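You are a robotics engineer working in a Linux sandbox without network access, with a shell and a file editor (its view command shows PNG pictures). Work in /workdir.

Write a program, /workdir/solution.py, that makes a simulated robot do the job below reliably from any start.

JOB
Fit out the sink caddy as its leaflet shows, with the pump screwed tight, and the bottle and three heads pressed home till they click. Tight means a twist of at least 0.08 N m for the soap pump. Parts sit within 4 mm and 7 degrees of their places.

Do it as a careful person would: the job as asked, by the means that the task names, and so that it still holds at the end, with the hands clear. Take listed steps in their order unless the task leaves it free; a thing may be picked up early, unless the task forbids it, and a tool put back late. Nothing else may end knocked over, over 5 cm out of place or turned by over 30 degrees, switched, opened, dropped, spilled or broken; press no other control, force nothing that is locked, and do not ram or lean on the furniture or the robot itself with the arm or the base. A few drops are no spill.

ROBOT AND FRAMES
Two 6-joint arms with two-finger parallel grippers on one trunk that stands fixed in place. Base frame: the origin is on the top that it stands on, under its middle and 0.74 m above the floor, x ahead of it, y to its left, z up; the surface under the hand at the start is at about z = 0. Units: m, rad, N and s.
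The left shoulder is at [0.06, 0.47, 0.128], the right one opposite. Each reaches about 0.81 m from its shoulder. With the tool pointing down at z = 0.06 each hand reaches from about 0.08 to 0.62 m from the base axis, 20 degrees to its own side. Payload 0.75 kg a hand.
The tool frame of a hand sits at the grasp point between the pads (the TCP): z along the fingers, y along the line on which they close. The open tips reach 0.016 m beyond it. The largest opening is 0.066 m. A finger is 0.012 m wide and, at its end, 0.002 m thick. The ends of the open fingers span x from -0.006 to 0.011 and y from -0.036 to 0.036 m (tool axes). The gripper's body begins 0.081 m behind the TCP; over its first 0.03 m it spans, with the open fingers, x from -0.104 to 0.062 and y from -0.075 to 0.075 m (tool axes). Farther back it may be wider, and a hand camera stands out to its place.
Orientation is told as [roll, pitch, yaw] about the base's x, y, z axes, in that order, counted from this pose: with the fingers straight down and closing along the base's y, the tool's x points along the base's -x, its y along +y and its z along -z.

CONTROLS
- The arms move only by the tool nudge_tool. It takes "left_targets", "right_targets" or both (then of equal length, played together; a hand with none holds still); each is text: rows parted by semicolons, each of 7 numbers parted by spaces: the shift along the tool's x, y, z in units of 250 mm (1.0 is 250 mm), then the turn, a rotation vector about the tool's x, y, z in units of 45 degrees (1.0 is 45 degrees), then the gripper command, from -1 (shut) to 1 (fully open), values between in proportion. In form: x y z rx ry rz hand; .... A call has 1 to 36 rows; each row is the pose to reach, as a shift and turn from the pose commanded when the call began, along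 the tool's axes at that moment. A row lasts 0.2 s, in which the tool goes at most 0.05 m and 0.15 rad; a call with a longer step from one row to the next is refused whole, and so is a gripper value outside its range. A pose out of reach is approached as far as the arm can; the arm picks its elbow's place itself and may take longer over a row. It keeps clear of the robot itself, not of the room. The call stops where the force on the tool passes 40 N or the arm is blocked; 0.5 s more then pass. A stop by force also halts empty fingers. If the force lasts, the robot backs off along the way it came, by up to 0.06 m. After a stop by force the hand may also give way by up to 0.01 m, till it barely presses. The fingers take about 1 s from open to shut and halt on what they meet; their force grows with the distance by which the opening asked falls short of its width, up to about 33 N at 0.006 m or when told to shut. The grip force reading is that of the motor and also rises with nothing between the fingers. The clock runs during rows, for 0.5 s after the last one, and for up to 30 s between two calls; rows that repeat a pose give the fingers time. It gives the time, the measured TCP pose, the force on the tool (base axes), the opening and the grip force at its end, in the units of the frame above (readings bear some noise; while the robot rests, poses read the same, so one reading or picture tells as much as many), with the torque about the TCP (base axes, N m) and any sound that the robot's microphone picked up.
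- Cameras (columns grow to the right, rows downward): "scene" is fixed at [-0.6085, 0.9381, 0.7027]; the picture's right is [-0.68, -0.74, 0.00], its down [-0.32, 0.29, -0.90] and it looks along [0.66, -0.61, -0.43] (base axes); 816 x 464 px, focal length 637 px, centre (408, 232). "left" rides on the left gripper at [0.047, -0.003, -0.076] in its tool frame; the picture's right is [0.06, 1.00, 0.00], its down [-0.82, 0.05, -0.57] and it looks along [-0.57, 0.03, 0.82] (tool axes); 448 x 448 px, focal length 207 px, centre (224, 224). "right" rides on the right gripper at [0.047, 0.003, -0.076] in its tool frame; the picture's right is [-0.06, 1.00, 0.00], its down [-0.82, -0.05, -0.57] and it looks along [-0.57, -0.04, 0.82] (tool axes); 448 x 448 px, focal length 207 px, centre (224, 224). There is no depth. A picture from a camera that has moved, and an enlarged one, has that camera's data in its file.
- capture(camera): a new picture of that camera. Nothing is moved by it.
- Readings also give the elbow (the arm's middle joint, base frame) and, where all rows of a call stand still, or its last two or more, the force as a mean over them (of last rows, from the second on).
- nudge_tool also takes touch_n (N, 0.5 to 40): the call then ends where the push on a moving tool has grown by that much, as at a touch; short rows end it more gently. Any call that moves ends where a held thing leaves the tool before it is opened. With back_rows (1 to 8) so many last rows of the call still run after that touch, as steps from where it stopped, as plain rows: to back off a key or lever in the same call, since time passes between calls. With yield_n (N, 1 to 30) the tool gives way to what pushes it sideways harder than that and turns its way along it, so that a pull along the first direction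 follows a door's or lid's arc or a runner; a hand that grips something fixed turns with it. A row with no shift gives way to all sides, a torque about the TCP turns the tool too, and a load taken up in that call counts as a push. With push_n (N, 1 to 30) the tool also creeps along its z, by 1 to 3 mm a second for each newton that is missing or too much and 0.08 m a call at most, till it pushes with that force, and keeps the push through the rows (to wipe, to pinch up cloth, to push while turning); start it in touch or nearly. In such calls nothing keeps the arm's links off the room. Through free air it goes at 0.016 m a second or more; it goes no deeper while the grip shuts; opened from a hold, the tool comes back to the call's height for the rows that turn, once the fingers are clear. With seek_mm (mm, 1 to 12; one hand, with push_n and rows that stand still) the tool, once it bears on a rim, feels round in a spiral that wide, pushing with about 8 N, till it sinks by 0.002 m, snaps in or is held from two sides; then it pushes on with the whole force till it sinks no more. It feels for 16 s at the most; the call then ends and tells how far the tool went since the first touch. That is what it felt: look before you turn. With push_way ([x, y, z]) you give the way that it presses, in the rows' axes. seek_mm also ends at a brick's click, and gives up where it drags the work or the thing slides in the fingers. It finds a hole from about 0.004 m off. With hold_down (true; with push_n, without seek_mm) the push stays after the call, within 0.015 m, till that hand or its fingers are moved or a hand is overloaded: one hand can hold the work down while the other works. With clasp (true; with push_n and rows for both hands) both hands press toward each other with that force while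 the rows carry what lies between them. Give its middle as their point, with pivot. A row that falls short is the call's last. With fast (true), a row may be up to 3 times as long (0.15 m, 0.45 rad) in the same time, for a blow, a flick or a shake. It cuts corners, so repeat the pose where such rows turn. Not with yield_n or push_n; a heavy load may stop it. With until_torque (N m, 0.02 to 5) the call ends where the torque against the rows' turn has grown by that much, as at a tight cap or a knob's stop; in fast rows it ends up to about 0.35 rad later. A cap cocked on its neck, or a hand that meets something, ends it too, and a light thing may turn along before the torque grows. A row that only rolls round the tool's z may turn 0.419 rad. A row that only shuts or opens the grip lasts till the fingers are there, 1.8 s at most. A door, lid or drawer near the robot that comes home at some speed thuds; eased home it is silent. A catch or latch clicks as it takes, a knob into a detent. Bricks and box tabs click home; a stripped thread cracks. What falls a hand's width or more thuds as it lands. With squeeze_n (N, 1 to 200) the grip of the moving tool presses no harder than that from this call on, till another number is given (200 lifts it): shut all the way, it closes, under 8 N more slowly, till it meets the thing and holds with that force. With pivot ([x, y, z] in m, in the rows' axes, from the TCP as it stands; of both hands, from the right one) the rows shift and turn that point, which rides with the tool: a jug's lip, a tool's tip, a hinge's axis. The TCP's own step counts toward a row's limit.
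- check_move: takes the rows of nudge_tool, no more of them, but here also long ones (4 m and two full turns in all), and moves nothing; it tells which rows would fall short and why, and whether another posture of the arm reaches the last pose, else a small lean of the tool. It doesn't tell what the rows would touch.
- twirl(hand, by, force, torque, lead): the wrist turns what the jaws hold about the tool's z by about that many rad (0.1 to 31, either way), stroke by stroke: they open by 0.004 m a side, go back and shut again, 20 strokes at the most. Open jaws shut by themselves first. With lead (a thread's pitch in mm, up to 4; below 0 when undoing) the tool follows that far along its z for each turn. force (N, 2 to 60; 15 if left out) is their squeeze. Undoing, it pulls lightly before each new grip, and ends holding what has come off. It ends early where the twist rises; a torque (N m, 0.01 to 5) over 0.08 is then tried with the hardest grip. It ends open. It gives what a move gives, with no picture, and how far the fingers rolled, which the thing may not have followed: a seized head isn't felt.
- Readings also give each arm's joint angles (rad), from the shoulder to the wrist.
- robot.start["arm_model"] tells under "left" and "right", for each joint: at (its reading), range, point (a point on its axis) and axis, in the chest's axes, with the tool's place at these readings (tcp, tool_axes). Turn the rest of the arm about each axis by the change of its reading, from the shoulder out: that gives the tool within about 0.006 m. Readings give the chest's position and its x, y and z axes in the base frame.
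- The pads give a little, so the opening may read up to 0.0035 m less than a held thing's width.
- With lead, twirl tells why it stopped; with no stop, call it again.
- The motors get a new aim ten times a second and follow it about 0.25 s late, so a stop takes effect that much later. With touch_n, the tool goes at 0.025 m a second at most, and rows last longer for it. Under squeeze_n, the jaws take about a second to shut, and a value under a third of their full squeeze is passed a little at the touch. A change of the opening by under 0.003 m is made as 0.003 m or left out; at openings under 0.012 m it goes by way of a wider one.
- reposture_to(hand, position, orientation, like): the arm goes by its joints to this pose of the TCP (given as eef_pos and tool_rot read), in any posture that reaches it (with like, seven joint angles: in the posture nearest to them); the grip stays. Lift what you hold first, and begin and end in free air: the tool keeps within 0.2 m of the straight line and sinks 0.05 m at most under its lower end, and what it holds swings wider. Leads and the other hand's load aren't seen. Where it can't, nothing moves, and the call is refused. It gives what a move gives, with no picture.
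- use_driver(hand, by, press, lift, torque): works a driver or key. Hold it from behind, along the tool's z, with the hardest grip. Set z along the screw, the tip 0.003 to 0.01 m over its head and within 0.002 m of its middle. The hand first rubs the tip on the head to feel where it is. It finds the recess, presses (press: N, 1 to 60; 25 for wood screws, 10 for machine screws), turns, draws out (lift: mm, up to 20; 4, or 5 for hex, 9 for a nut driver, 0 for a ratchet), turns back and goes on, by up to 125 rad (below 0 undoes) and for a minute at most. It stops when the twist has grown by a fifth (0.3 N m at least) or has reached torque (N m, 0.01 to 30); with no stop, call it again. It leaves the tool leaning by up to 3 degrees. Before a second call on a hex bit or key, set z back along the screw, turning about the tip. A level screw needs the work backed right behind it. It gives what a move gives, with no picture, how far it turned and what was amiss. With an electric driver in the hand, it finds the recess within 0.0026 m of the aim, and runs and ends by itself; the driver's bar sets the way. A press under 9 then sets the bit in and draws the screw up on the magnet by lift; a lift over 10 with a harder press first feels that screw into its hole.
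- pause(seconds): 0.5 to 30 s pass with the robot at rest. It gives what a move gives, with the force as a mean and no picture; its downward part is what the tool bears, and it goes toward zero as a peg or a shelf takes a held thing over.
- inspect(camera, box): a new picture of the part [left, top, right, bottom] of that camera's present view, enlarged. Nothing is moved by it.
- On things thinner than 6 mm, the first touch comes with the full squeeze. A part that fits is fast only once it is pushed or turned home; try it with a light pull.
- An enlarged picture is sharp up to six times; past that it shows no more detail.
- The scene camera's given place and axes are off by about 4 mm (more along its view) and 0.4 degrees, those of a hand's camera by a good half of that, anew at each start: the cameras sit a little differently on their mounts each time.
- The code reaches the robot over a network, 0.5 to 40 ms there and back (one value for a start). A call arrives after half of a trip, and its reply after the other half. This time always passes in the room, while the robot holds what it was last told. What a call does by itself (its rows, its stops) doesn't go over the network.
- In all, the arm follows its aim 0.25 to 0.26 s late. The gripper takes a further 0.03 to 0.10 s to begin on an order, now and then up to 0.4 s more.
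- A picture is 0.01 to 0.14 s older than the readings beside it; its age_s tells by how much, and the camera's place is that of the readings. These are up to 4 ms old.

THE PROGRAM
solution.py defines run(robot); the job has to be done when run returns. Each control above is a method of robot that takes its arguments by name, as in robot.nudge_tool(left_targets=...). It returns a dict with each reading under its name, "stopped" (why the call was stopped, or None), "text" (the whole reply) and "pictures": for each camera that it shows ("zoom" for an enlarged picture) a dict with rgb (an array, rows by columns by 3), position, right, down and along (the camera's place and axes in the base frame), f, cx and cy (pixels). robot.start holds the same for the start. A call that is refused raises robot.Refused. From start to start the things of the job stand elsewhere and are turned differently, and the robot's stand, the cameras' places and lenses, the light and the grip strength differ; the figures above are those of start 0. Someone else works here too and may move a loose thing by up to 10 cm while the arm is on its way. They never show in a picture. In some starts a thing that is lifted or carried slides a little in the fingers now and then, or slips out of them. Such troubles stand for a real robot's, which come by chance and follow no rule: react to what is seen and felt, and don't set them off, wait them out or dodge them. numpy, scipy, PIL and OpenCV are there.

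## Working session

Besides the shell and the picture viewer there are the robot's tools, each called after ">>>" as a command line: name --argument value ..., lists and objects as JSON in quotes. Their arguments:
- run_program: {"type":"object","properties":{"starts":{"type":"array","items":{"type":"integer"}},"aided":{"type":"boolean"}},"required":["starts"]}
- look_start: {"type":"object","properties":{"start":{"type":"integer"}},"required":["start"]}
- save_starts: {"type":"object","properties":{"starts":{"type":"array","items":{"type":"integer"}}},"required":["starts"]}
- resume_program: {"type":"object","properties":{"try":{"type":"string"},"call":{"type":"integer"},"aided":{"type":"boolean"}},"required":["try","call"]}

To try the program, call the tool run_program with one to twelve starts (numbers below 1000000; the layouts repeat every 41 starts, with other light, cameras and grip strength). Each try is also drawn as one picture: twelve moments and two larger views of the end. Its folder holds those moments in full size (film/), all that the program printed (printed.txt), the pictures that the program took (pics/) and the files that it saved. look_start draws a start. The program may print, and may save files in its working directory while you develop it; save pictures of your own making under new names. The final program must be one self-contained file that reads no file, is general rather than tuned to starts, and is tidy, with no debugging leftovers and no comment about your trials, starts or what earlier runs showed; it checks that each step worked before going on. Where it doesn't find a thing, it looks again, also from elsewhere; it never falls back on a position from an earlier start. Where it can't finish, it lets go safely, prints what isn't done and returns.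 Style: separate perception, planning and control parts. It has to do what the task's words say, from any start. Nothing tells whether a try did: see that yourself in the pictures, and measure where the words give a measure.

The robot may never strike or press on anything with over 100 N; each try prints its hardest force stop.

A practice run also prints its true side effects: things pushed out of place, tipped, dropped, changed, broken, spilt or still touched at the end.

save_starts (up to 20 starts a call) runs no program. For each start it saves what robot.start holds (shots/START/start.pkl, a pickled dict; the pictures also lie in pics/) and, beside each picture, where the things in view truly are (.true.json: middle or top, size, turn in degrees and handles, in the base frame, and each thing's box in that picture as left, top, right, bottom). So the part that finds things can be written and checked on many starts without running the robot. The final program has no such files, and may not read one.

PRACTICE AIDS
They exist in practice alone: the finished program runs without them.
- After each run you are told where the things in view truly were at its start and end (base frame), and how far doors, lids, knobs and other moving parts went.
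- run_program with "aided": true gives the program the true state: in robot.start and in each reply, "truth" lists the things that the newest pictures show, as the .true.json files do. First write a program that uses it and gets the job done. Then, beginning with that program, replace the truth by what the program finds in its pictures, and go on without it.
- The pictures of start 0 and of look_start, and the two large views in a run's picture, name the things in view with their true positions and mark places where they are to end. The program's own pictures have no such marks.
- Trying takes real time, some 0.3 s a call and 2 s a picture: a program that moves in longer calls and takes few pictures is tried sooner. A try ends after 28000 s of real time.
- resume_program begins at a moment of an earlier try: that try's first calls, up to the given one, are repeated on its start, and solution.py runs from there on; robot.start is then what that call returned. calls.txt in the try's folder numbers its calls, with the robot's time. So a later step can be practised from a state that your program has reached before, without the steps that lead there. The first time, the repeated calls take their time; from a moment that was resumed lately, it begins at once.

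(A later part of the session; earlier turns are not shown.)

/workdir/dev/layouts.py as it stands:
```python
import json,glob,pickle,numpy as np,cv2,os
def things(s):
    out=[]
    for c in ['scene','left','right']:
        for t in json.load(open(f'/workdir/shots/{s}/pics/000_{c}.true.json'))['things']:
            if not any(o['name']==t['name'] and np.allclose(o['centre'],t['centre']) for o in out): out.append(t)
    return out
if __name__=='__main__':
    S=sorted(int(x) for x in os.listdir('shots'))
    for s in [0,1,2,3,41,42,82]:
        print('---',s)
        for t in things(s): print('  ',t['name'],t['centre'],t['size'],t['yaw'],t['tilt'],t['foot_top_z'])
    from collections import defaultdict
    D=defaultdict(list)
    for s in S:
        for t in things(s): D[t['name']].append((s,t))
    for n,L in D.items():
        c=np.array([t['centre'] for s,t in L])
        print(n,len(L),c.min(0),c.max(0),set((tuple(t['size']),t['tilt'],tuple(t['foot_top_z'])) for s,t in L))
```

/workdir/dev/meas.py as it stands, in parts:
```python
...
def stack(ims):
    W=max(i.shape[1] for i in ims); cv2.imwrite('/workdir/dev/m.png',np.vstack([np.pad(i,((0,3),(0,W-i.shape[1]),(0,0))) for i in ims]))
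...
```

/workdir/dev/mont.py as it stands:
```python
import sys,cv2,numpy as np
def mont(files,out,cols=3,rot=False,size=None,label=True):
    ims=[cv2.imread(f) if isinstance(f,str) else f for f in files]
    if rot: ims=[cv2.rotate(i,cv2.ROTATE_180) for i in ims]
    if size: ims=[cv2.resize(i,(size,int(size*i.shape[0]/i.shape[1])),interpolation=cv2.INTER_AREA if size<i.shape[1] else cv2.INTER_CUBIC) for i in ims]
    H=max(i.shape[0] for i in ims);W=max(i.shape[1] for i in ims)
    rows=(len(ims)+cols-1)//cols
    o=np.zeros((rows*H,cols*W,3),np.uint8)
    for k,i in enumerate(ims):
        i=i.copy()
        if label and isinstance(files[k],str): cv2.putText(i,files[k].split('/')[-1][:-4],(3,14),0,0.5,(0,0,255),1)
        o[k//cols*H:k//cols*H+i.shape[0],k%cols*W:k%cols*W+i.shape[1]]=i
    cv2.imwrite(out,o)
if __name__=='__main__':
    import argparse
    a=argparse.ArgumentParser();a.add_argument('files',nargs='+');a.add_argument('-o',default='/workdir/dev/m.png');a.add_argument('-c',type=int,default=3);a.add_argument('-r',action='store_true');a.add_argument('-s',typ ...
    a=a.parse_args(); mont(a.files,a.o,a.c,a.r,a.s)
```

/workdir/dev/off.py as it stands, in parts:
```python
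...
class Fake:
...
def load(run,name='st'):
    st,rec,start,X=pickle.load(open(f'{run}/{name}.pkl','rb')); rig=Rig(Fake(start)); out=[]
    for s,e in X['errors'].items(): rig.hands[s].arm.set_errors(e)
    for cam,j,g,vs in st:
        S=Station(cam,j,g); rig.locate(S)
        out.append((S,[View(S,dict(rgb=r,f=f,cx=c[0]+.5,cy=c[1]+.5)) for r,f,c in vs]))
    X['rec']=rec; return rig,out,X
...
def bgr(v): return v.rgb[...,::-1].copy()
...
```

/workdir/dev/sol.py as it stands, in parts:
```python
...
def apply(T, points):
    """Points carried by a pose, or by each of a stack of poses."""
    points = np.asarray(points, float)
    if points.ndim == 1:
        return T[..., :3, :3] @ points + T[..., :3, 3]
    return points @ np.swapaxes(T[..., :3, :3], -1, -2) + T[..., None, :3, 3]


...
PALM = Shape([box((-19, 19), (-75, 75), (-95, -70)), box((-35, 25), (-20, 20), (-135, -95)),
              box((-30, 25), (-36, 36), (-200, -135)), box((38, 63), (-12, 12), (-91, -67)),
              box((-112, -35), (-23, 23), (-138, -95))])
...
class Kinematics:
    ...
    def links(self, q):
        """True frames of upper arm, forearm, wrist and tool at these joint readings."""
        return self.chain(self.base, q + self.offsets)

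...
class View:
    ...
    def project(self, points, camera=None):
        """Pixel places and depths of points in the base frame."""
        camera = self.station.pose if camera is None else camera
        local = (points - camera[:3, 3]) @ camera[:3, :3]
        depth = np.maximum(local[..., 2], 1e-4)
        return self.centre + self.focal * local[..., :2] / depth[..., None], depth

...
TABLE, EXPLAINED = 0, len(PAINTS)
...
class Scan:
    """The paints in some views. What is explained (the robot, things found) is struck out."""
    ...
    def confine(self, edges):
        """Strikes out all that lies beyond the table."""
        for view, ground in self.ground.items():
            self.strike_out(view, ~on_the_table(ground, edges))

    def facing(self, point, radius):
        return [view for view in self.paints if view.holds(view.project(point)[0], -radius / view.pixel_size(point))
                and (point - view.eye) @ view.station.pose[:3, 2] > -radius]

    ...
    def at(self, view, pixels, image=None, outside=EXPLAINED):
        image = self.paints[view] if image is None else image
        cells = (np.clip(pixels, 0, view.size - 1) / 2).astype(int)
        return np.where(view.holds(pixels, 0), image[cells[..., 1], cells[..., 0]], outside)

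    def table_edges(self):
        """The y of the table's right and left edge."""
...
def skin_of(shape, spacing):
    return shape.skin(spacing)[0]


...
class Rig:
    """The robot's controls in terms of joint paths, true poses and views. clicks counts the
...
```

```bash
cd /workdir && rm -f dev/m.png && python3 dev/mont.py -c 4 -s 330 runs/068_start65/pics/{827,831,836,840,844,849}_right.png runs/068_start65/pics/{854,858}_right.png 2>&1 | tail -2; ls runs/068_start65/pics | grep -E "^8[5-6]"; cat dev/src/80_explore.py
```

```text
                                              ^^^^^^^
AttributeError: 'NoneType' object has no attribute 'shape'
850_zoom.json
850_zoom.png
851_zoom.json
851_zoom.png
865_left.json
865_left.png
866_zoom.json
866_zoom.png
867_zoom.json
867_zoom.png
869_left.json
869_left.png


# ======================================================================================
# Control: moving about and looking
# ======================================================================================

class Explorer:
    """Moves the arms through free space and keeps the model of the table up to date."""

    def __init__(self, robot):
        self.rig, self.world = Rig(robot), World()
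        self.hands = list(self.rig.hands.values())
        self.surveys = 0
        self.remap()

    def carrier(self):
        return next((hand for hand in self.hands if hand.load), None)

    def loads(self, *without):
        return [hand.load.part.shape.solids.placed(hand.tool @ hand.load.pose, 0.7 * MM)
                for hand in self.hands if hand.load and hand.load.part not in without]

    def blockers(self, *without):
        return self.world.solids(*without) + self.loads(*without)

    def terrain_with(self, *layouts):
        """The terrain of the layouts (thing: pose or None) taken together."""
        placed = [(POLE, np.eye(4))] + [(FOOT_GUARD, hand.arm.base) for hand in self.hands]
        placed += [(thing.shape, T) for layout in layouts for thing, T in layout.items() if T is not None]
        return Terrain(placed, self.world.edges)

    def remap(self):
        self.terrain = self.terrain_with(self.world.layout())

    def space(self, hand):
        other = self.rig.other(hand)
        load = hand.load and (hand.load.part.shape, hand.load.pose)
        return Space(hand.arm, self.terrain, arm_balls(other.arm, other.q), max(hand.gap, 0), load)

    def go(self, hand, q):
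        if hand.adrift:
            self.rig.set_aim(hand, hand.q - hand.arm.droop(hand.q)[0])
        if travel(q - hand.q) > 0.03:
            self.rig.follow(hand, self.space(hand).path(hand.q, q))

    def go_to(self, hand, T):
        self.go(hand, hand.arm.reach(T[None])[0])

    def reached(self, hand, q):
        """Like go, for a posture that can be done without."""
        try:
            self.go(hand, q)
        except Trouble as trouble:
            LOG("   not reached:", trouble)  #DEV
            return False
        return True

    def rise(self):
        for hand in self.hands:
            self.rig.set_aim(hand, lifted(hand.q, 0.03))
            self.rig.follow(hand, densely([hand.q, lifted(hand.q, 0.25)], 0.02))
        for hand in self.hands:
            self.go(hand, PARKED)

    def survey(self, hand, variant):
        """Overviews of this arm's half of the table: per station a plain and two enlarged ones."""
        sign = 1 if hand.side == "left" else -1
        found = []
        for x, y in ((0.1, 0.42), (0.31, 0.42), (0.52, 0.42), (0.52, 0.14), (0.31, 0.14), (0.1, 0.14)):
            point = np.array([x + 0.05 * np.sin(2 * variant), sign * (y - 0.045 * (variant % 3)), 0.02])
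            q, cameras = viewpoints(self.space(hand), point, (0.36, 0.42), np.array([0, 12, 24, 34]) * DEG)
            cost = 0.15 * travel(q - hand.q) + angle_between(cameras[:, :3, 3] - point, UP) \
                + 2 * np.abs(cameras[:, variant % 2, 0])
            if len(q) and self.reached(hand, q[np.argmin(cost)]):
                station = self.rig.station(hand.side)
                station.robot = Solids.joined([station.robot, *self.loads()])
                found.append([self.rig.picture(station, box) for box in (None, (0, 0, 236, 236), (212, 0, 448, 236))])
        self.go(hand, PARKED)
        return found

    def study_caddy(self, hand, caddy, sightings, taken):
        """Views the caddy in widely different postures; returns its pose after calibrating."""
        arms = {h.side: h.arm for h in self.hands}
        top = apply(caddy, RIM * UP)
        q, cameras = viewpoints(self.space(hand), top, (0.22, 0.32, 0.44), np.array([0, 20, 38, 50]) * DEG)
        worth = (0.6 + 0.4 * np.abs(cameras[:, :3, 0] @ caddy[:3, 0])) / length(cameras[:, :3, 3] - top) ** 0.3
        chosen = [q[np.argmax(worth)]]
        while len(chosen) < 11:
            chosen.append(q[np.argmax(travel(q[:, None] - chosen).min(1) * worth)])
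        while chosen:
            index = np.argmin(travel(np.array(chosen) - hand.q)) if len(chosen) < 11 else 0
            if not self.reached(hand, chosen.pop(index)):
                continue
            station = self.rig.station(hand.side)
            known = sum(s.side == hand.side for s in sightings) >= 2
            outline = apply(caddy, CADDY.points * [1.1, 1.3, 1])
            views = [self.rig.close_up(station, outline) if known else self.rig.picture(station)]
            KEPT.append(views)  #DEV
            taken.append(views)
            sighting = locate_on_caddy(views, caddy, known)
            if sighting:
                sightings.append(sighting)
                caddy = calibrate(arms, sightings, caddy)[0]
        self.go(hand, PARKED)
        return caddy

    def overviews(self):
        """Overviews of the whole table, from other viewpoints each time."""
        self.surveys += 1
        return [views for hand in self.hands for views in self.survey(hand, self.surveys - 1)]

    def get_bearings(self):
        """Finds the caddy and calibrates both arms. Returns the overviews."""
        for _ in range(4):
            overviews = self.overviews()
            caddy = find_caddy(overviews)
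            if caddy is None:
                continue
            sightings, taken = [], list(overviews)
            for hand in self.hands:
                caddy = self.study_caddy(hand, caddy, sightings, taken)
            for reaches in ([5, 3, 2, 1.5], [2.5, 1.5, 1.2]):
                for views in taken:
                    self.rig.locate(views[0].station)
                sightings = [s for s in (sight_caddy(views, caddy, np.array(reaches) * MM) for views in taken) if s]
                caddy, misses = calibrate({h.side: h.arm for h in self.hands}, sightings, caddy)
            LOG("calibration", [sum(s.side == side for s in sightings) for side in SIDES], misses.round(1))  #DEV
            if all(sum(s.side == side and miss < 7 for s, miss in zip(sightings, misses)) >= 8 for side in SIDES):
                for views in overviews:
                    self.rig.locate(views[0].station)
                self.world.caddy.pose = caddy
                return overviews
            for hand in self.hands:
                hand.arm.set_errors(np.zeros(18))
        raise Trouble("the caddy was not found")

    def take_stock(self, overviews):
        """Updates the model from these overviews, and from further ones if something is missing."""
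        held = [hand.load.part for hand in self.hands if hand.load]
        missing = self.world.take_stock(overviews, held, False)
        dump(self.rig, overviews, "st%d.pkl" % self.surveys, caddy=self.world.caddy.pose)  #DEV
        self.remap()
        if missing:
            self.world.take_stock(overviews + self.overviews(), held, True)
            self.remap()
```

View /workdir/dev/m.png

```text
The path /workdir/dev/m.png does not exist. Please provide a valid path.
```

```bash
cd /workdir && rm -f dev/m.png && python3 dev/mont.py -c 3 -s 400 runs/068_start65/pics/{827,831,836,840,844,849}_right.png 2>&1 | tail -2
```

```text
(no output)
```

View /workdir/dev/m.png

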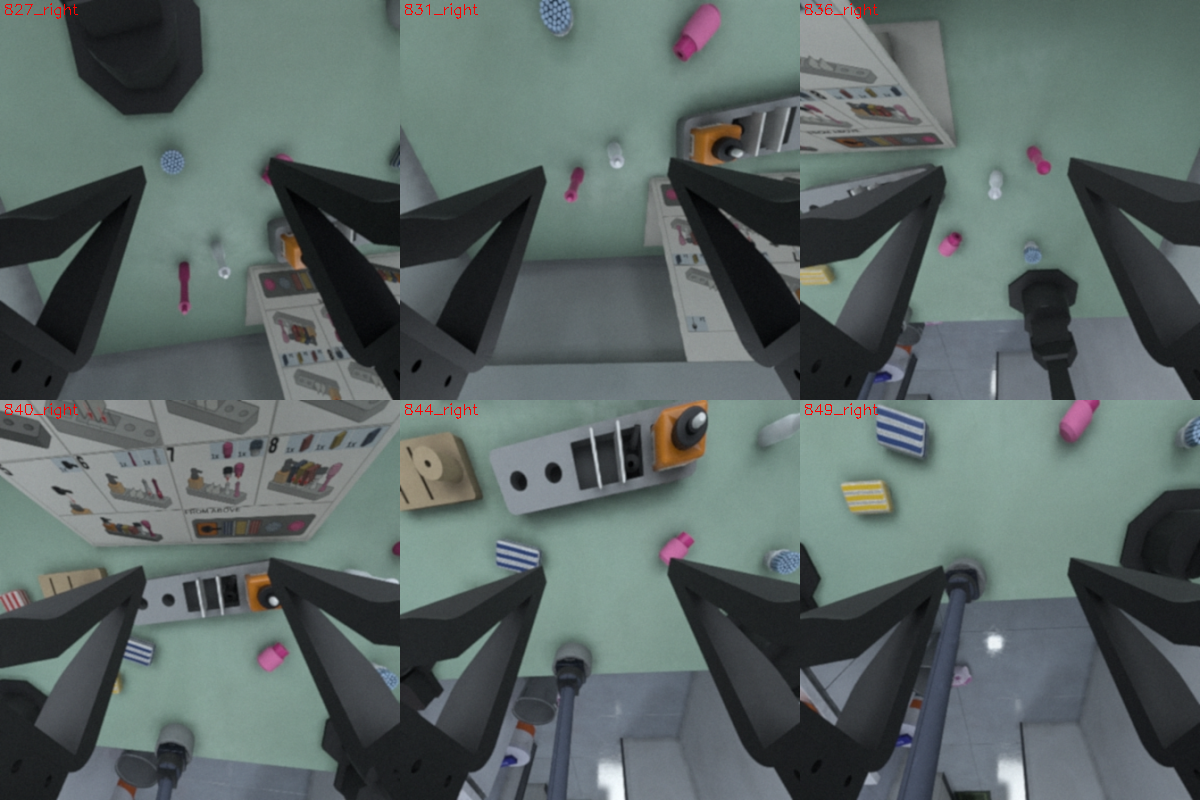

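```bash
cd /workdir && cat dev/off.py | head -50; ls runs/06[0-8]_*/st1.pkl | wc -l; grep -n "NARROWEST" dev/src/*.py
```

```text
import sys; sys.path.insert(0,'/workdir/dev')
from sol import *
from mont import mont
from layouts import things
class Fake:
    Refused=Exception
    def __init__(s,start): s.start=start
def load(run,name='st'):
    st,rec,start,X=pickle.load(open(f'{run}/{name}.pkl','rb')); rig=Rig(Fake(start)); out=[]
    for s,e in X['errors'].items(): rig.hands[s].arm.set_errors(e)
    for cam,j,g,vs in st:
        S=Station(cam,j,g); rig.locate(S)
        out.append((S,[View(S,dict(rgb=r,f=f,cx=c[0]+.5,cy=c[1]+.5)) for r,f,c in vs]))
    X['rec']=rec; return rig,out,X
def truth(run): return things(int(run.rstrip('/').split('start')[1])%41)
def bgr(v): return v.rgb[...,::-1].copy()
def shot(run,n):
    D=pickle.load(open(f'/workdir/runs/{run}/see/{int(n):03d}.pkl','rb')); K=kit(); V=[]
    for j,f,c,T,R in D['views']:
        S=Station('x',{},{},T,Solids(R[0].astype(float),*R[1:])); V.append(View(S,dict(rgb=cv2.imdecode(j,1),f=f,cx=c[0]+.5,cy=c[1]+.5)))
    D['views']=V; D['thing']=K[D['name']]; D['blockers']=[Solids.joined([K[n].shape.solids.placed(T,.0007) for n,T in D['others'].items()])]; return D
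45
dev/src/10_shapes.py:8:NARROWEST = (-0.56, 0.56)
dev/src/40_detection.py:88:        return min(y[table].min(initial=0), NARROWEST[0]), max(y[table].max(initial=0), NARROWEST[1])
dev/src/50_space.py:43:        right, left = edges or NARROWEST
```

```bash
cd /workdir && cat > dev/t60.py <<'E'
from off import *
import glob
for run in sorted(glob.glob('/workdir/runs/06[0-8]_*/st1.pkl')):
    run=run[:-8]
    rig,out,X=load(run,'st1')
    scan=Scan([v for S,vs in out for v in vs[1:]])
    edges=scan.table_edges()
    x,y=np.arange(-0.2,0.95,0.005),np.arange(-0.5,0.5,0.01)
    points=np.stack(np.broadcast_arrays(x[None,:],y[:,None],0.0),-1)
    paints=np.concatenate([scan.at(v,v.project(points)[0]) for v in scan.paints])
    n=np.sum(paints!=EXPLAINED,0); t=np.sum(paints==TABLE,0)
    table=t>0.25*n+3
    table=np.convolve(table,np.ones(5),'same')>2.5
    k=np.flatnonzero(table)
    print(run[-12:],np.round(edges,3),round(x[k.min()],3),round(x[k.max()],3),n[k.max()-2:k.max()+4],t[k.max()-2:k.max()+4],flush=True)
E
cd dev && timeout 550 python3 t60.py
```

```text
/060_start10 [-0.72  0.62] -0.125 0.685 [232 220 210 197 188 173] [129 119  71   3   0   0]
/060_start11 [-0.71  0.62] -0.07 0.735 [170 160 143 136 121 111] [69 74 68 24  0  0]
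/060_start12 [-0.71  0.62] -0.07 0.74 [137 120 110  96  88  83] [61 41 31  0  0  0]
/060_start13 [-0.71  0.61] -0.065 0.735 [194 173 156 150 137 125] [85 85 85 36  0  0]
/060_start14 [-0.67  0.67] -0.075 0.735 [112 105  96  93  85  78] [63 64 30  6  0  0]
/060_start15 [-0.62  0.72] -0.12 0.685 [277 269 256 249 248 246] [119 121 116  43  17   0]
/060_start16 [-0.67  0.67] -0.125 0.68 [251 240 225 207 190 174] [98 92 81 32  0  0]
/060_start17 [-0.57  0.77] -0.165 0.64 [310 311 311 313 313 313] [155 154 122   6   0   0]
s/060_start8 [-0.67  0.67] -0.07 0.735 [177 164 156 147 134 127] [76 73 44 13  0  0]
s/060_start9 [-0.67  0.67] -0.115 0.69 [292 291 285 266 249 242] [123 120  83   0   0   0]
/061_start12 [-0.71  0.62] -0.07 0.74 [137 124 110  96  86  82] [61 44 33  0  0  0]
/061_start18 [-0.77  0.56] -0.065 0.74 [152 139 128 115 103  93] [60 59 41  1  0  0]
/061_start19 [-0.67  0.67] -0.07 0.735 [202 196 190 180 173 165] [89 90 83 48 19  0]
/061_start20 [-0.71  0.62] -0.06 0.745 [216 207 196 187 175 162] [87 83 81 26  0  0]
/061_start21 [-0.62  0.71] -0.12 0.685 [278 269 260 241 231 220] [139 134  96   0   0   0]
/061_start23 [-0.67  0.67] -0.075 0.73 [136 123 112  98  90  80] [58 58 58  0  0  0]
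/061_start24 [-0.77  0.57] -0.075 0.73 [122 116 112 110 104  99] [73 73 63  0  0  0]
/061_start25 [-0.61  0.72] -0.125 0.68 [268 253 240 225 208 191] [105  96  88  42   7   0]
/061_start26 [-0.72  0.62] -0.115 0.69 [292 290 288 282 272 260] [127 126 107  58  12   0]
/061_start27 [-0.76  0.57] -0.07 0.735 [143 132 126 117 110 107] [60 60 37 28  2  0]
/062_start28 [-0.77  0.57] -0.07 0.73 [129 116 106  94  82  77] [57 56 57 20  0  0]
/062_start29 [-0.71  0.62] -0.12 0.685 [276 270 262 252 238 228] [134 133 123  28   0   0]
/062_start30 [-0.67  0.67] -0.075 0.73 [128 125 119 116 113 110] [81 81 62  0  0  0]
/062_start31 [-0.77  0.57] -0.125 0.68 [249 238 215 203 189 175] [111 110 103  31   0   0]
/062_start33 [-0.77  0.56] -0.12 0.68 [286 283 270 257 239 228] [142 139 134  49   0   0]
/063_start22 [-0.77  0.56] -0.07 0.735 [139 130 127 121 116 110] [83 65 45 25  0  0]
/063_start27 [-0.76  0.57] -0.07 0.735 [141 129 123 116 109 106] [61 61 38 28  0  0]
/063_start34 [-0.72  0.61] -0.07 0.735 [156 146 141 135 127 121] [69 66 63 11  0  0]
/063_start35 [-0.77  0.56] -0.065 0.74 [144 139 137 132 128 124] [83 84 43 17  0  0]
/063_start36 [-0.77  0.56] -0.075 0.74 [120 110  98  93  85  75] [61 35 31 24  2  0]
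/063_start37 [-0.62  0.71] -0.12 0.685 [262 252 244 234 223 216] [101 101  96  22   0   0]
/063_start38 [-0.67  0.67] -0.075 0.73 [71 71 69 66 65 65] [63 63 37  3  0  0]
/063_start39 [-0.62  0.71] -0.115 0.69 [280 273 263 250 241 230] [111 110  70   0   0   0]
/063_start40 [-0.67  0.67] -0.07 0.735 [168 158 146 135 126 124] [112 110  65  33   5   0]
/063_start41 [-0.57  0.77] -0.07 0.735 [139 126 117 114 105  97] [62 45 33 27  0  0]
/067_start24 [-0.77  0.57] -0.075 0.73 [122 117 113 112 106 100] [74 73 60  0  0  0]
/067_start27 [-0.76  0.57] -0.07 0.735 [142 134 124 117 111 106] [60 61 39 28  5  0]
/067_start35 [-0.77  0.57] -0.065 0.735 [153 145 140 137 133 128] [79 85 82 37 12  0]
/067_start36 [-0.77  0.56] -0.07 0.745 [110 100  95  87  77  69] [35 31 27  3  0  0]
/067_start37 [-0.61  0.71] -0.12 0.685 [262 254 242 234 226 219] [102 103  89   7   0   0]
/067_start41 [-0.57  0.77] -0.07 0.735 [135 125 115 109 102  99] [59 46 32 25  0  0]
/068_start65 [-0.77  0.57] -0.075 0.73 [111 101  97  92  86  83] [64 62 60  0  0  0]
/068_start69 [-0.77  0.57] -0.075 0.735 [141 130 121 109 101  99] [67 67 37  0  0  0]
/068_start70 [-0.71  0.62] -0.12 0.685 [259 251 239 229 214 203] [117 115 110  35   7   0]
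/068_start78 [-0.61  0.71] -0.12 0.685 [261 252 240 230 225 216] [102 102 101  30   0   0]
```

```bash
cd /workdir && ls -tr runs/068_start65/st*.pkl | head; cat > dev/t61.py <<'E'
from off import *
run='/workdir/runs/068_start65'
rig,out,X=load(run,sys.argv[1])
scan=Scan([v for S,vs in out for v in vs[1:]])
edges=scan.table_edges(); scan.confine(edges)
p=np.array([.661,-.45,.01])
tiles=[]
for v in scan.facing(p,0):
    px=v.project(p)[0]; im=bgr(v); cv2.circle(im,tuple(int(a) for a in px),25,(0,0,255),1); tiles.append(im)
    print(px,scan.at(v,px[None]))
cv2.imwrite('/workdir/dev/m.png',np.hstack(tiles[:4]))
E
cd dev; rm -f m.png; python3 t61.py st7
```

```text
runs/068_start65/st1.pkl
runs/068_start65/st2.pkl
runs/068_start65/st3.pkl
runs/068_start65/st4.pkl
runs/068_start65/st6.pkl
runs/068_start65/st7.pkl
runs/068_start65/st9.pkl
runs/068_start65/st11.pkl
runs/068_start65/st13.pkl
runs/068_start65/st15.pkl
[406.64 394.47] [0]
[  4.24 394.47] [0]
```

View /workdir/dev/m.png

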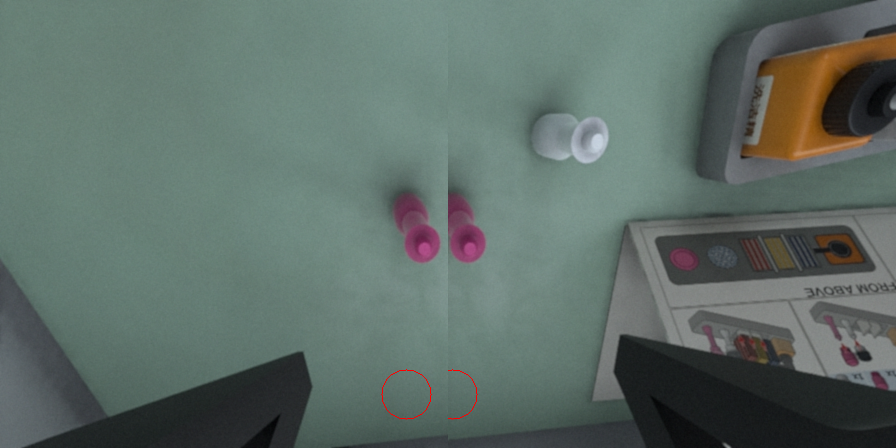

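```bash
cd /workdir/dev; ls -l --time-style=full-iso ../runs/068_start65/{st6,st7,st9,cp_799,cp_861}.pkl | cut -c30-; rm -f m.png; python3 t61.py st6
```

```text
0208 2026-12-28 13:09:11.256898466 +0000 ../runs/068_start65/cp_799.pkl
0367 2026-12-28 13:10:33.086604712 +0000 ../runs/068_start65/cp_861.pkl
9778 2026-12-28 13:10:33.068166577 +0000 ../runs/068_start65/st6.pkl
9778 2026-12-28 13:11:47.928170155 +0000 ../runs/068_start65/st7.pkl
9778 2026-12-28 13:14:42.956178523 +0000 ../runs/068_start65/st9.pkl
[207.39 352.11] [10]
```

View /workdir/dev/m.png

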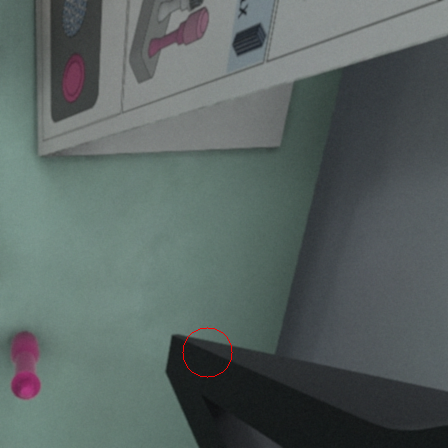

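```bash
cd /workdir && sed -n 110,215p dev/src/50_space.py; sed -n 1,48p dev/src/10_shapes.py; grep -n "edges" dev/src/*.py | grep -v "30_vision\|42_hunt\|00_head"
```

```text
            & self.terrain.clears(upper, UPPER_ARM.points[4:], 6 * MM)

    def fits_hand(self, q, margin):
        spacing, tool = 6 * MM if margin < 6 * MM else 14 * MM, self.arm.tool(q)
        free = self.terrain.clears(tool, hand_points(self.gap, spacing), margin)
        free[free] = self.terrain.clears(tool[free], skin_of(PALM, 14 * MM), max(margin, 6 * MM))
        if self.load:
            free[free] = self.terrain.clears(tool[free], apply(self.load[1], skin_of(self.load[0], spacing)), margin)
        return free

    def allows(self, q, margin):
        free = self.spares_robot(q, margin)
        for check in (self.fits_hand, self.fits_arm):
            free[free] = check(q[free], margin)
        return free

    def escape(self, start):
        """A short way from a cramped posture to a free one, on which nothing gets worse."""
        for shoulder, elbow in ((-1, 0), (-0.5, -0.5), (0, -1), (0.4, -1), (1, -1.6)):
            way = start + 0.02 * np.arange(20)[:, None] * [0, shoulder, elbow, 0, 0, 0]
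            free = np.array([check(way, 4 * MM) for check in (self.spares_robot, self.fits_hand, self.fits_arm)])
            end = np.argmax(free.all(0))
            if free[:, end].all() and free[free[:, 0], :end].all() and (free[2, 0] or shoulder >= 0):
                return way[:end + 1]
        raise Trouble("the arm is hemmed in")

    def passable(self, waypoints, margin):
        """Whether the way is free; the margin may be narrower close to its two ends."""
        q = densely(waypoints, 0.025)
        tips = self.arm.tool(q)[:, :3, 3]
        near = np.minimum(*(np.maximum(length(tips - tips[i]), 0.3 * length(q - q[i])) for i in (0, -1))) < 0.04
        return all(self.allows(some, keep).all() for some, keep in (
            (q[~near][::5], margin), (q[~near], margin), (q[near], min(margin, 4 * MM))))

    def exits(self, q):
        """Postures to go by on leaving or reaching q: lifted by the shoulder, or straight up."""
        tools = np.array([raised(self.arm.tool(q), height) for height in (0.04, 0.09)])
        above, room = self.arm.solve(self.arm.within_reach(tools, tools[:, :3, 3], 0.3))
        return [lifted(q, by) for by in (0.0, 0.08, 0.18, 0.32, 0.5)] + list(above[(room > 0) & (travel(above - q) < 1)])

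    def path(self, start, goal):
        """Waypoints from start to goal: straight if possible, else lifted, else by a detour."""
        *escape, start = self.escape(start)
        firsts, lasts = self.exits(start), self.exits(goal)
        ways = [[start, first, last, goal] for first in firsts for last in lasts]
        chance = np.random.default_rng(0)
        for _ in range(150):
            middle = start + (goal - start) * chance.uniform(0, 1, 6)
            middle[1:3] += (PARKED[1:3] - middle[1:3]) * chance.uniform(0.2, 1.1)
            ways.append([start, chance.choice(firsts[1:]), middle, chance.choice(lasts[1:]), goal])
        ways.sort(key=lambda way: travel(np.diff(way, axis=0)).sum())
        for margin, way in itertools.product((16 * MM, 9 * MM, 5 * MM), ways):
            if self.passable(way, margin):
                return densely([*escape, *way], 0.02)
        raise Trouble("there is no free way for the arm")


def lifted(q, by):
    return q - by * np.array([0, 1, 0, 0, 0, 0])


def travel(change):
    return length(change * JOINT_COST)


def densely(waypoints, step):
    waypoints = np.array(waypoints)
    along = np.r_[0, np.cumsum(travel(np.diff(waypoints, axis=0)) + 1e-9)]
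    at = np.union1d(np.linspace(0, along[-1], int(along[-1] / step) + 2), along)
    return np.stack([np.interp(at, along, column) for column in waypoints.T], -1)


def viewpoints(space, point, distances, tilts, margin=20 * MM):
    """Postures that show the point in the part of the hand camera's picture that the fingers
    leave free, with their camera poses. tilts are angles of sight from the vertical."""
    quarter = np.arange(12) * 30 * DEG
    heading, tilt, roll, distance = np.array([
        (h, t, r, d) for t in tilts for h in (quarter if t else [0.0]) for r in quarter for d in distances]).T
    sight = spin(2, heading) @ spin(1, tilt) @ spin(2, roll) @ DOWNWARD
    tools = sight @ spin(1, 8 * DEG)
    tools[:, :3, 3] = point - sight[:, :3, 2] * distance[:, None] - tools[:, :3, :3] @ space.arm.mount[:3, 3]
    q, room = space.arm.solve(tools)
    q, tools = q[room > 0.1], tools[room > 0.1]
    free = space.allows(q, margin)
    return q[free], tools[free] @ space.arm.mount


def best_view(space, q_now, points, blockers, beside=None):
    """A posture that shows the points from the side, past the blockers. beside is the place of
    another camera whose line of sight should be crossed."""
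    centre = points.mean(0)
    q, cameras = viewpoints(space, centre, (0.2, 0.27, 0.35, 0.45, 0.56), np.array([25, 45, 60, 72]) * DEG)
    if not len(q):
        raise Trouble("there is no place to look from")
    eyes, which = np.unique(cameras[:, :3, 3].round(4), axis=0, return_inverse=True)
    sight = unit(eyes - centre)
    merit = 3 * np.array([1 - blockers.hide(points, eye).mean() for eye in eyes]) \
        - 1.5 * length(eyes - centre) - np.abs(sight[:, 2] - 0.55)
    if beside is not None:
        merit += length(np.cross(sight, unit(beside - centre)))
    return q[np.argmax(merit[which] - 0.12 * travel(q - q_now))]


# ======================================================================================
# The things of the job and the robot's own shape. A part's z is up when it is fitted.
# ======================================================================================

RIM, FLOOR, OPEN = 42 * MM, 10, 66 * MM
NARROWEST = (-0.56, 0.56)
BOTTLE_X, SLOT_X, PAD_X, HOLE_X = -113, (-39.5, -4.5), (-57, -22, 13), (62, 118)


def pad_well():
    """The rim of the pads' well with the notches for the dividers."""
    line = ring(42, 50, 30, 3, count=16) + [-22, 0, 0]
    notches = np.array([[x + dx, y, 42] for x in SLOT_X[::-1]
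                        for dx, y in ((2.3, 30), (2.3, 35), (-2.3, 35), (-2.3, 30))])
    return np.vstack([line[:4], notches, line[4:12], notches[::-1] * [1, -1, 1], line[12:]])


def handle(top):
    return Shape([loft((0, 9.8), (2.2, 12.85), (40.4, 12.85), (56, 8.4)), loft((56, 8.4), (top - 24, 8.4)),
                  loft((top - 24, 8.4), (top - 12, 10.95)), loft((top - 12, 5.4), (top - 3, 5.4), (top, 3.5))])


CADDY = Shape([loft((0, 150, 44, 12), (42, 150, 44, 12))],
              [ring(42, 27.5, 27.5, 3, count=16) + [BOTTLE_X, 0, 0], pad_well()]
              + [ring(42, 13.5) + [x, 0, 0] for x in HOLE_X])
BLOCK = Shape([loft((0, 75, 44, 6), (24, 75, 44, 6)), loft((24, 20), (68, 20), at=shift(50))],
              [ring(68, 4.5) + [50, 0, 0]])
TOWER = Shape(BLOCK.pieces[1:], BLOCK.marks)
LEAFLET = Shape([corners(*[(x, y, z) for x in (-210, 210) for y, z in ((-96, 2), (-93, 0), (49, 265), (52, 263))]),
                 box((-210, 210), (-93, 96), (0, 2))])
DIVIDER = Shape([rounded(0, 56, 1.9, 34.4, 1.5, 1.5)])
BOTTLE = Shape([rounded(0, 81.8, 26.8, 26.8, 5, 5), loft((81.8, 11.9), (96, 11.9))], [ring(96, 9)])
PUMP = Shape([loft((0, 1), (3, 3), (62, 3)), loft((62, 17), (82, 17)), loft((82, 8), (92, 8)),
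              loft((92, 4.6), (101, 4.6), (104, 2.5))])
PUMP_HEAD = Shape([loft((0, 12.9), (20.7, 12.9)), rounded(12, 19.5, 15, 4.9, 1.2, 1.2, at=shift(24.8))])
DISH_HANDLE, CUP_HANDLE = handle(107), handle(127)
DISH_HEAD = Shape([loft((0, 15.1), (20.6, 15.1)), loft((20.6, 20.7), (25.6, 20.7)),
                   loft((25.6, 18.2), (42.1, 20.4), (42.7, 20.24), (43.14, 19.8), (43.3, 19.2))], bristles=26 * MM)
CUP_HEAD = Shape([loft((0, 15), (17, 15)), loft((17, 17), (20.5, 20), (54, 20), (60, 14))])
PAD = Shape([rounded(-12.4, 12.4, 42.3, 27.6, 6.5, 6, at=shift(z=42.5) @ spin(1, np.pi / 2))])

FINGER = Shape([corners((-6, 0, 16.5), (6, 0, 16.5), (-6, 2, 16.5), (6, 2, 16.5), *[
    (x, y, z) for x, z in ((-25, -54), (27, -48), (-19, -70), (19, -70)) for y in (8, 26)])])
PALM = Shape([box((-19, 19), (-75, 75), (-95, -70)), box((-35, 25), (-20, 20), (-135, -95)),
              box((-30, 25), (-36, 36), (-200, -135)), box((38, 63), (-12, 12), (-91, -67)),
              box((-112, -35), (-23, 23), (-138, -95))])
dev/src/35_calibration.py:11:    """Direction of the edges as (cos, sin) of its double angle, spread over blur pixels."""
dev/src/35_calibration.py:52:    """Fits the camera of these views to the caddy; None if the edges do not agree."""
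dev/src/40_detection.py:64:    def confine(self, edges):
dev/src/40_detection.py:67:            self.strike_out(view, ~on_the_table(ground, edges))
dev/src/40_detection.py:81:    def table_edges(self):
dev/src/40_detection.py:107:    def seeds(self, thing, piece, height, edges):
dev/src/40_detection.py:109:        x, y = np.arange(-0.06, 0.72, 5 * MM), np.arange(*edges, 5 * MM)
dev/src/40_detection.py:135:    def search(self, thing, edges, blockers):
dev/src/40_detection.py:143:            for seed in self.seeds(thing, piece, apply(rest, heart)[2], edges):
dev/src/40_detection.py:167:def on_the_table(points, edges):
dev/src/40_detection.py:169:    return (x > -0.055) & (x < 0.76) & (y > edges[0] + 8 * MM) & (y < edges[1] - 8 * MM)
dev/src/45_world.py:29:        self.edges = None
dev/src/45_world.py:156:            thing.pose, thing.sought = scan.search(thing, self.edges, self.solids()), True
dev/src/45_world.py:168:        self.edges = self.edges or scan.table_edges()
dev/src/45_world.py:169:        scan.confine(self.edges)
dev/src/45_world.py:181:            T = guess.pose if guess.support > 0.6 else scan.search(part, self.edges, self.solids())
dev/src/50_space.py:39:    """A height map of the table with everything on it. Without edges the table is unexplored."""
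dev/src/50_space.py:42:    def __init__(self, placed, edges):
dev/src/50_space.py:43:        right, left = edges or NARROWEST
dev/src/50_space.py:47:        if edges is None:
dev/src/55_regrasp.py:219:        """The best handover. A plate that is held by its edges is tilted for it; where the taker
dev/src/55_regrasp.py:221:        by_edges = options[0][1].width > 10 * MM
dev/src/55_regrasp.py:224:                           for yaw in range(0, 360, 30) for lean in (-25, 0, 25) for tilt in ((-45, 45) if by_edges else (0,))])
dev/src/55_regrasp.py:226:        if by_edges:
dev/src/80_explore.py:30:        return Terrain(placed, self.world.edges)
dev/src/85_skills.py:93:        """Lowers the fingertips from this pose onto what a flat thing lies on, to take it by its edges."""
```

```bash
cd /workdir && cat > dev/t62.py <<'E'
from off import *
import glob
for run in sorted(glob.glob('/workdir/runs/06[0-8]_*/st*.pkl'))[::4]:
    st,rec,start,X=pickle.load(open(run,'rb')); rig=Rig(Fake(start))
    m=[]
    for cam,j,g,vs in st:
        arm=rig.hands[cam].arm
        T=arm.links(np.array(j[cam]))[-1]
        p=apply(T,skin_of(PALM,0.014)); k=p[:,0].argmax(); m.append(p[k])
    m=np.array(m); print(run[-22:],(m[m[:,0].argmax()]*1e3).round())
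E
cd dev; timeout 300 python3 t62.py
```

```text
ns/060_start10/st1.pkl [524. 536. 453.]
ns/060_start12/st1.pkl [525. 534. 452.]
ns/060_start12/st7.pkl [590. 506. 394.]
ns/060_start15/st1.pkl [525. 536. 453.]
ns/060_start16/st4.pkl [584. 338. 380.]
uns/060_start8/st1.pkl [523. 536. 452.]
uns/060_start9/st2.pkl [567. 275. 376.]
ns/061_start19/st1.pkl [523. 536. 452.]
ns/061_start21/st1.pkl [522. 535. 453.]
ns/061_start24/st2.pkl [574. 188. 368.]
ns/061_start26/st2.pkl [ 569. -331.  371.]
ns/061_start27/st5.pkl [ 599. -201.  389.]
s/062_start28/st10.pkl [ 562. -359.  375.]
s/062_start28/st17.pkl [639. 439. 399.]
s/062_start28/st23.pkl [543. 381. 378.]
s/062_start28/st31.pkl [ 601. -447.  407.]
s/062_start28/st39.pkl [568. 339. 380.]
ns/062_start29/st1.pkl [523. 536. 453.]
s/062_start29/st16.pkl [577. 256. 371.]
s/062_start29/st20.pkl [606. 444. 372.]
s/062_start29/st28.pkl [574. 388. 368.]
s/062_start29/st36.pkl [567. 271. 375.]
ns/062_start30/st1.pkl [524. 537. 455.]
s/062_start30/st14.pkl [568. 182. 371.]
ns/062_start30/st2.pkl [572. 336. 381.]
ns/062_start30/st4.pkl [586. 384. 372.]
ns/062_start30/st8.pkl [576. 335. 383.]
s/062_start31/st12.pkl [ 603. -355.  373.]
ns/062_start31/st2.pkl [ 574. -315.  379.]
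s/062_start31/st26.pkl [ 590. -401.  372.]
s/062_start31/st34.pkl [ 602. -447.  374.]
ns/062_start31/st6.pkl [ 576. -355.  372.]
s/062_start32/st12.pkl [ 597. -365.  388.]
s/062_start32/st16.pkl [550. 381. 389.]
s/062_start32/st21.pkl [ 577. -324.  372.]
s/062_start32/st29.pkl [ 514. -367.  372.]
ns/062_start32/st4.pkl [586. 396. 371.]
ns/062_start32/st8.pkl [ 574. -330.  369.]
s/062_start33/st12.pkl [ 595. -361.  372.]
s/062_start33/st20.pkl [606. 404. 368.]
s/062_start33/st28.pkl [ 570. -355.  375.]
s/062_start33/st34.pkl [597. 367. 365.]
s/062_start33/st42.pkl [ 543. -278.  371.]
ns/062_start33/st8.pkl [573. 322. 373.]
ns/063_start27/st3.pkl [506. 336. 377.]
ns/063_start36/st1.pkl [523. 535. 452.]
ns/063_start36/st7.pkl [ 593. -476.  403.]
ns/063_start39/st1.pkl [524. 536. 454.]
ns/063_start41/st2.pkl [ 569. -315.  377.]
ns/067_start24/st2.pkl [570. 342. 378.]
ns/067_start24/st7.pkl [590. 483. 400.]
ns/067_start27/st4.pkl [586. 392. 373.]
ns/067_start35/st2.pkl [ 567. -316.  378.]
ns/067_start37/st4.pkl [ 582. -386.  374.]
ns/067_start41/st1.pkl [523. 537. 452.]
s/068_start65/st13.pkl [569. 482. 396.]
ns/068_start65/st2.pkl [571. 197. 366.]
s/068_start65/st27.pkl [588. 337. 375.]
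s/068_start65/st33.pkl [585. 337. 374.]
ns/068_start65/st7.pkl [589. 485. 397.]
s/068_start69/st13.pkl [570. 479. 400.]
s/068_start69/st18.pkl [623. 254. 323.]
s/068_start69/st23.pkl [616. 434. 400.]
s/068_start69/st30.pkl [ 578. -281.  376.]
ns/068_start69/st6.pkl [569. 396. 376.]
s/068_start70/st10.pkl [562. 394. 372.]
s/068_start70/st18.pkl [618. 252. 346.]
s/068_start70/st23.pkl [540. 381. 376.]
s/068_start70/st30.pkl [575. 279. 380.]
ns/068_start78/st1.pkl [524. 537. 454.]
s/068_start78/st14.pkl [ 560. -188.  369.]
s/068_start78/st19.pkl [ 566. -476.  397.]
s/068_start78/st25.pkl [ 578. -475.  397.]
s/068_start78/st31.pkl [ 598. -475.  396.]
s/068_start78/st39.pkl [569. 335. 383.]
s/068_start78/st45.pkl [542. 335. 383.]
s/068_start78/st52.pkl [ 578. -223.  369.]
```

```bash
cd /workdir && cat dev/sub.py; sed -n 1,30p dev/src/00_head.py; grep -ln "edges" dev/*.py | tr '\n' ' '; cat dev/cp.py; cat dev/t20.py | head -60
```

```text
def path(f):
    if not f.endswith('.py'): f += '.py'
    return '/workdir/dev/' + (f if f.startswith('dev') else 'src/' + f)
def sub(f,a,b,n=1):
    p=path(f); s=open(p).read(); assert s.count(a)>=1,(f,a); s=s.replace(a,b) if n==0 else s.replace(a,b,n); open(p,'w').write(s)
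def between(f,a,b,new):
    p=path(f); s=open(p).read(); i=s.index(a); j=s.index(b,i) if b else len(s); open(p,'w').write(s[:i]+new+s[j:])
"""Fits out the sink caddy in the order of its leaflet.

Perception fits known shapes to the edges in the pictures and calibrates both arms on the caddy.
Planning chooses hands, grasps, regrasps and free paths. Control carries them out and checks them.
Poses are 4 x 4 matrices in the base frame (m, rad); shapes are given in mm.
"""
import itertools
from contextlib import suppress
from dataclasses import dataclass
from functools import cached_property, lru_cache

import cv2
import numpy as np
from scipy.optimize import least_squares
from scipy.spatial import ConvexHull
from scipy.spatial.transform import Rotation
from scipy.spatial.transform import Rotation

MM = 0.001
DEG = np.pi / 180
UP = np.array([0.0, 0.0, 1.0])
SIDES = ("left", "right")


class Trouble(Exception):
    """A step did not work as planned; the caller looks again and decides what to do."""


class Stuck(Trouble):
    """A step did not work, although everything is where it was thought to be."""
dev/devtools.py dev/sol.py dev/t20.py dev/t24.py dev/t25.py dev/t60.py dev/t61.py from off import *
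import sol
sol.LOG=lambda *a: print(*a)
def job(run,n):
    S=pickle.load(open(f'/workdir/runs/{run}/cp_{n}.pkl','rb')); J=Job(Fake(S['start'])); load_state(J,S); return J
from off import *
import sol
sol.LOG=lambda *a:None
def setup(s,flip=None):
    start=pickle.load(open(f'/workdir/shots/{s}/start.pkl','rb')); job=Job(Counted(Fake(start))); W=job.world; P=true_poses(things(s)); rng=np.random.default_rng(s)
    W.edges=(-0.66,0.7)
    for n,T in P.items():
        if n in('pump','bottle','cup head') and (rng.random()<.5 if flip is None else flip): c=apply(T,W.things[n].shape.centre); T=shift(*c)@spin(2,np.pi)@shift(*-c)@T
        W.things[n].pose=T
        if 'divider' in n: W.things[n].rider_of=W.block
    for h in job.hands: h.q=PARKED
    return job
lean=lambda st:'%s%d'%(st.side[0],np.degrees(np.arccos(min(1,-st.tool[2,2]))))+("'" if st.upward else '')+('!' if st.cost>1.3 else '')
def sim(s,flip=None,until=None):
    job=setup(s,flip); W=job.world; out=[]; t0=time.time()
    if W.caddy.pose is None: return print(s,'no caddy')
    for p in W.loose():
        o=job.in_the_way(p)
        if o:
            later=job.route(o,W.layout(o),W.planned(o)); now=job.route(o,W.layout(o))
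            try: i,st=later.aside(now.options,now.starts.cost[0]); o.pose=st.place; print(s,'ASIDE',o.name,'for',p.name,lean(now.starts.stance(0,i)),lean(st))
            except Trouble: print(s,'ASIDE FAIL',o.name)
    for p in W.parts:
        if p.name==until: return job
        seat=W.seat_of(p); txt=''
        if p.pose is None: p.pose=seat; out.append('?'); continue
        try:
            held=None
            for k in range(8):
                if held is None: st=job.route(p).from_rest(); txt+=lean(st); held=(st.side,st.hold); p.pose=p.rider_of=None
                what,st=job.route(p).from_hand(*held)
                if what=='seat': txt+='>'+lean(st); break
                if what=='table': txt+='>'+lean(st)+'_'; p.pose=st.place; held=None
                else: txt+='>'+lean(st[0])+'='+lean(st[1]); held=(st[1].side,st[1].hold)
            p.pose=seat; p.rider_of=p.parent
            if p.name=='pump': txt+=' T'; txt+=lean(job.route(p).for_turning())
        except Trouble as e: txt+='FAIL'
        p.pose=seat; p.rider_of=p.parent; out.append(txt)
    print(s,'%.0fs'%(time.time()-t0),' | '.join(out),flush=True)
if __name__=='__main__':
    fl={'0':False,'1':True}.get(os.environ.get('FLIP'))
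    for s in map(int,sys.argv[1:]): sim(s,fl)
```

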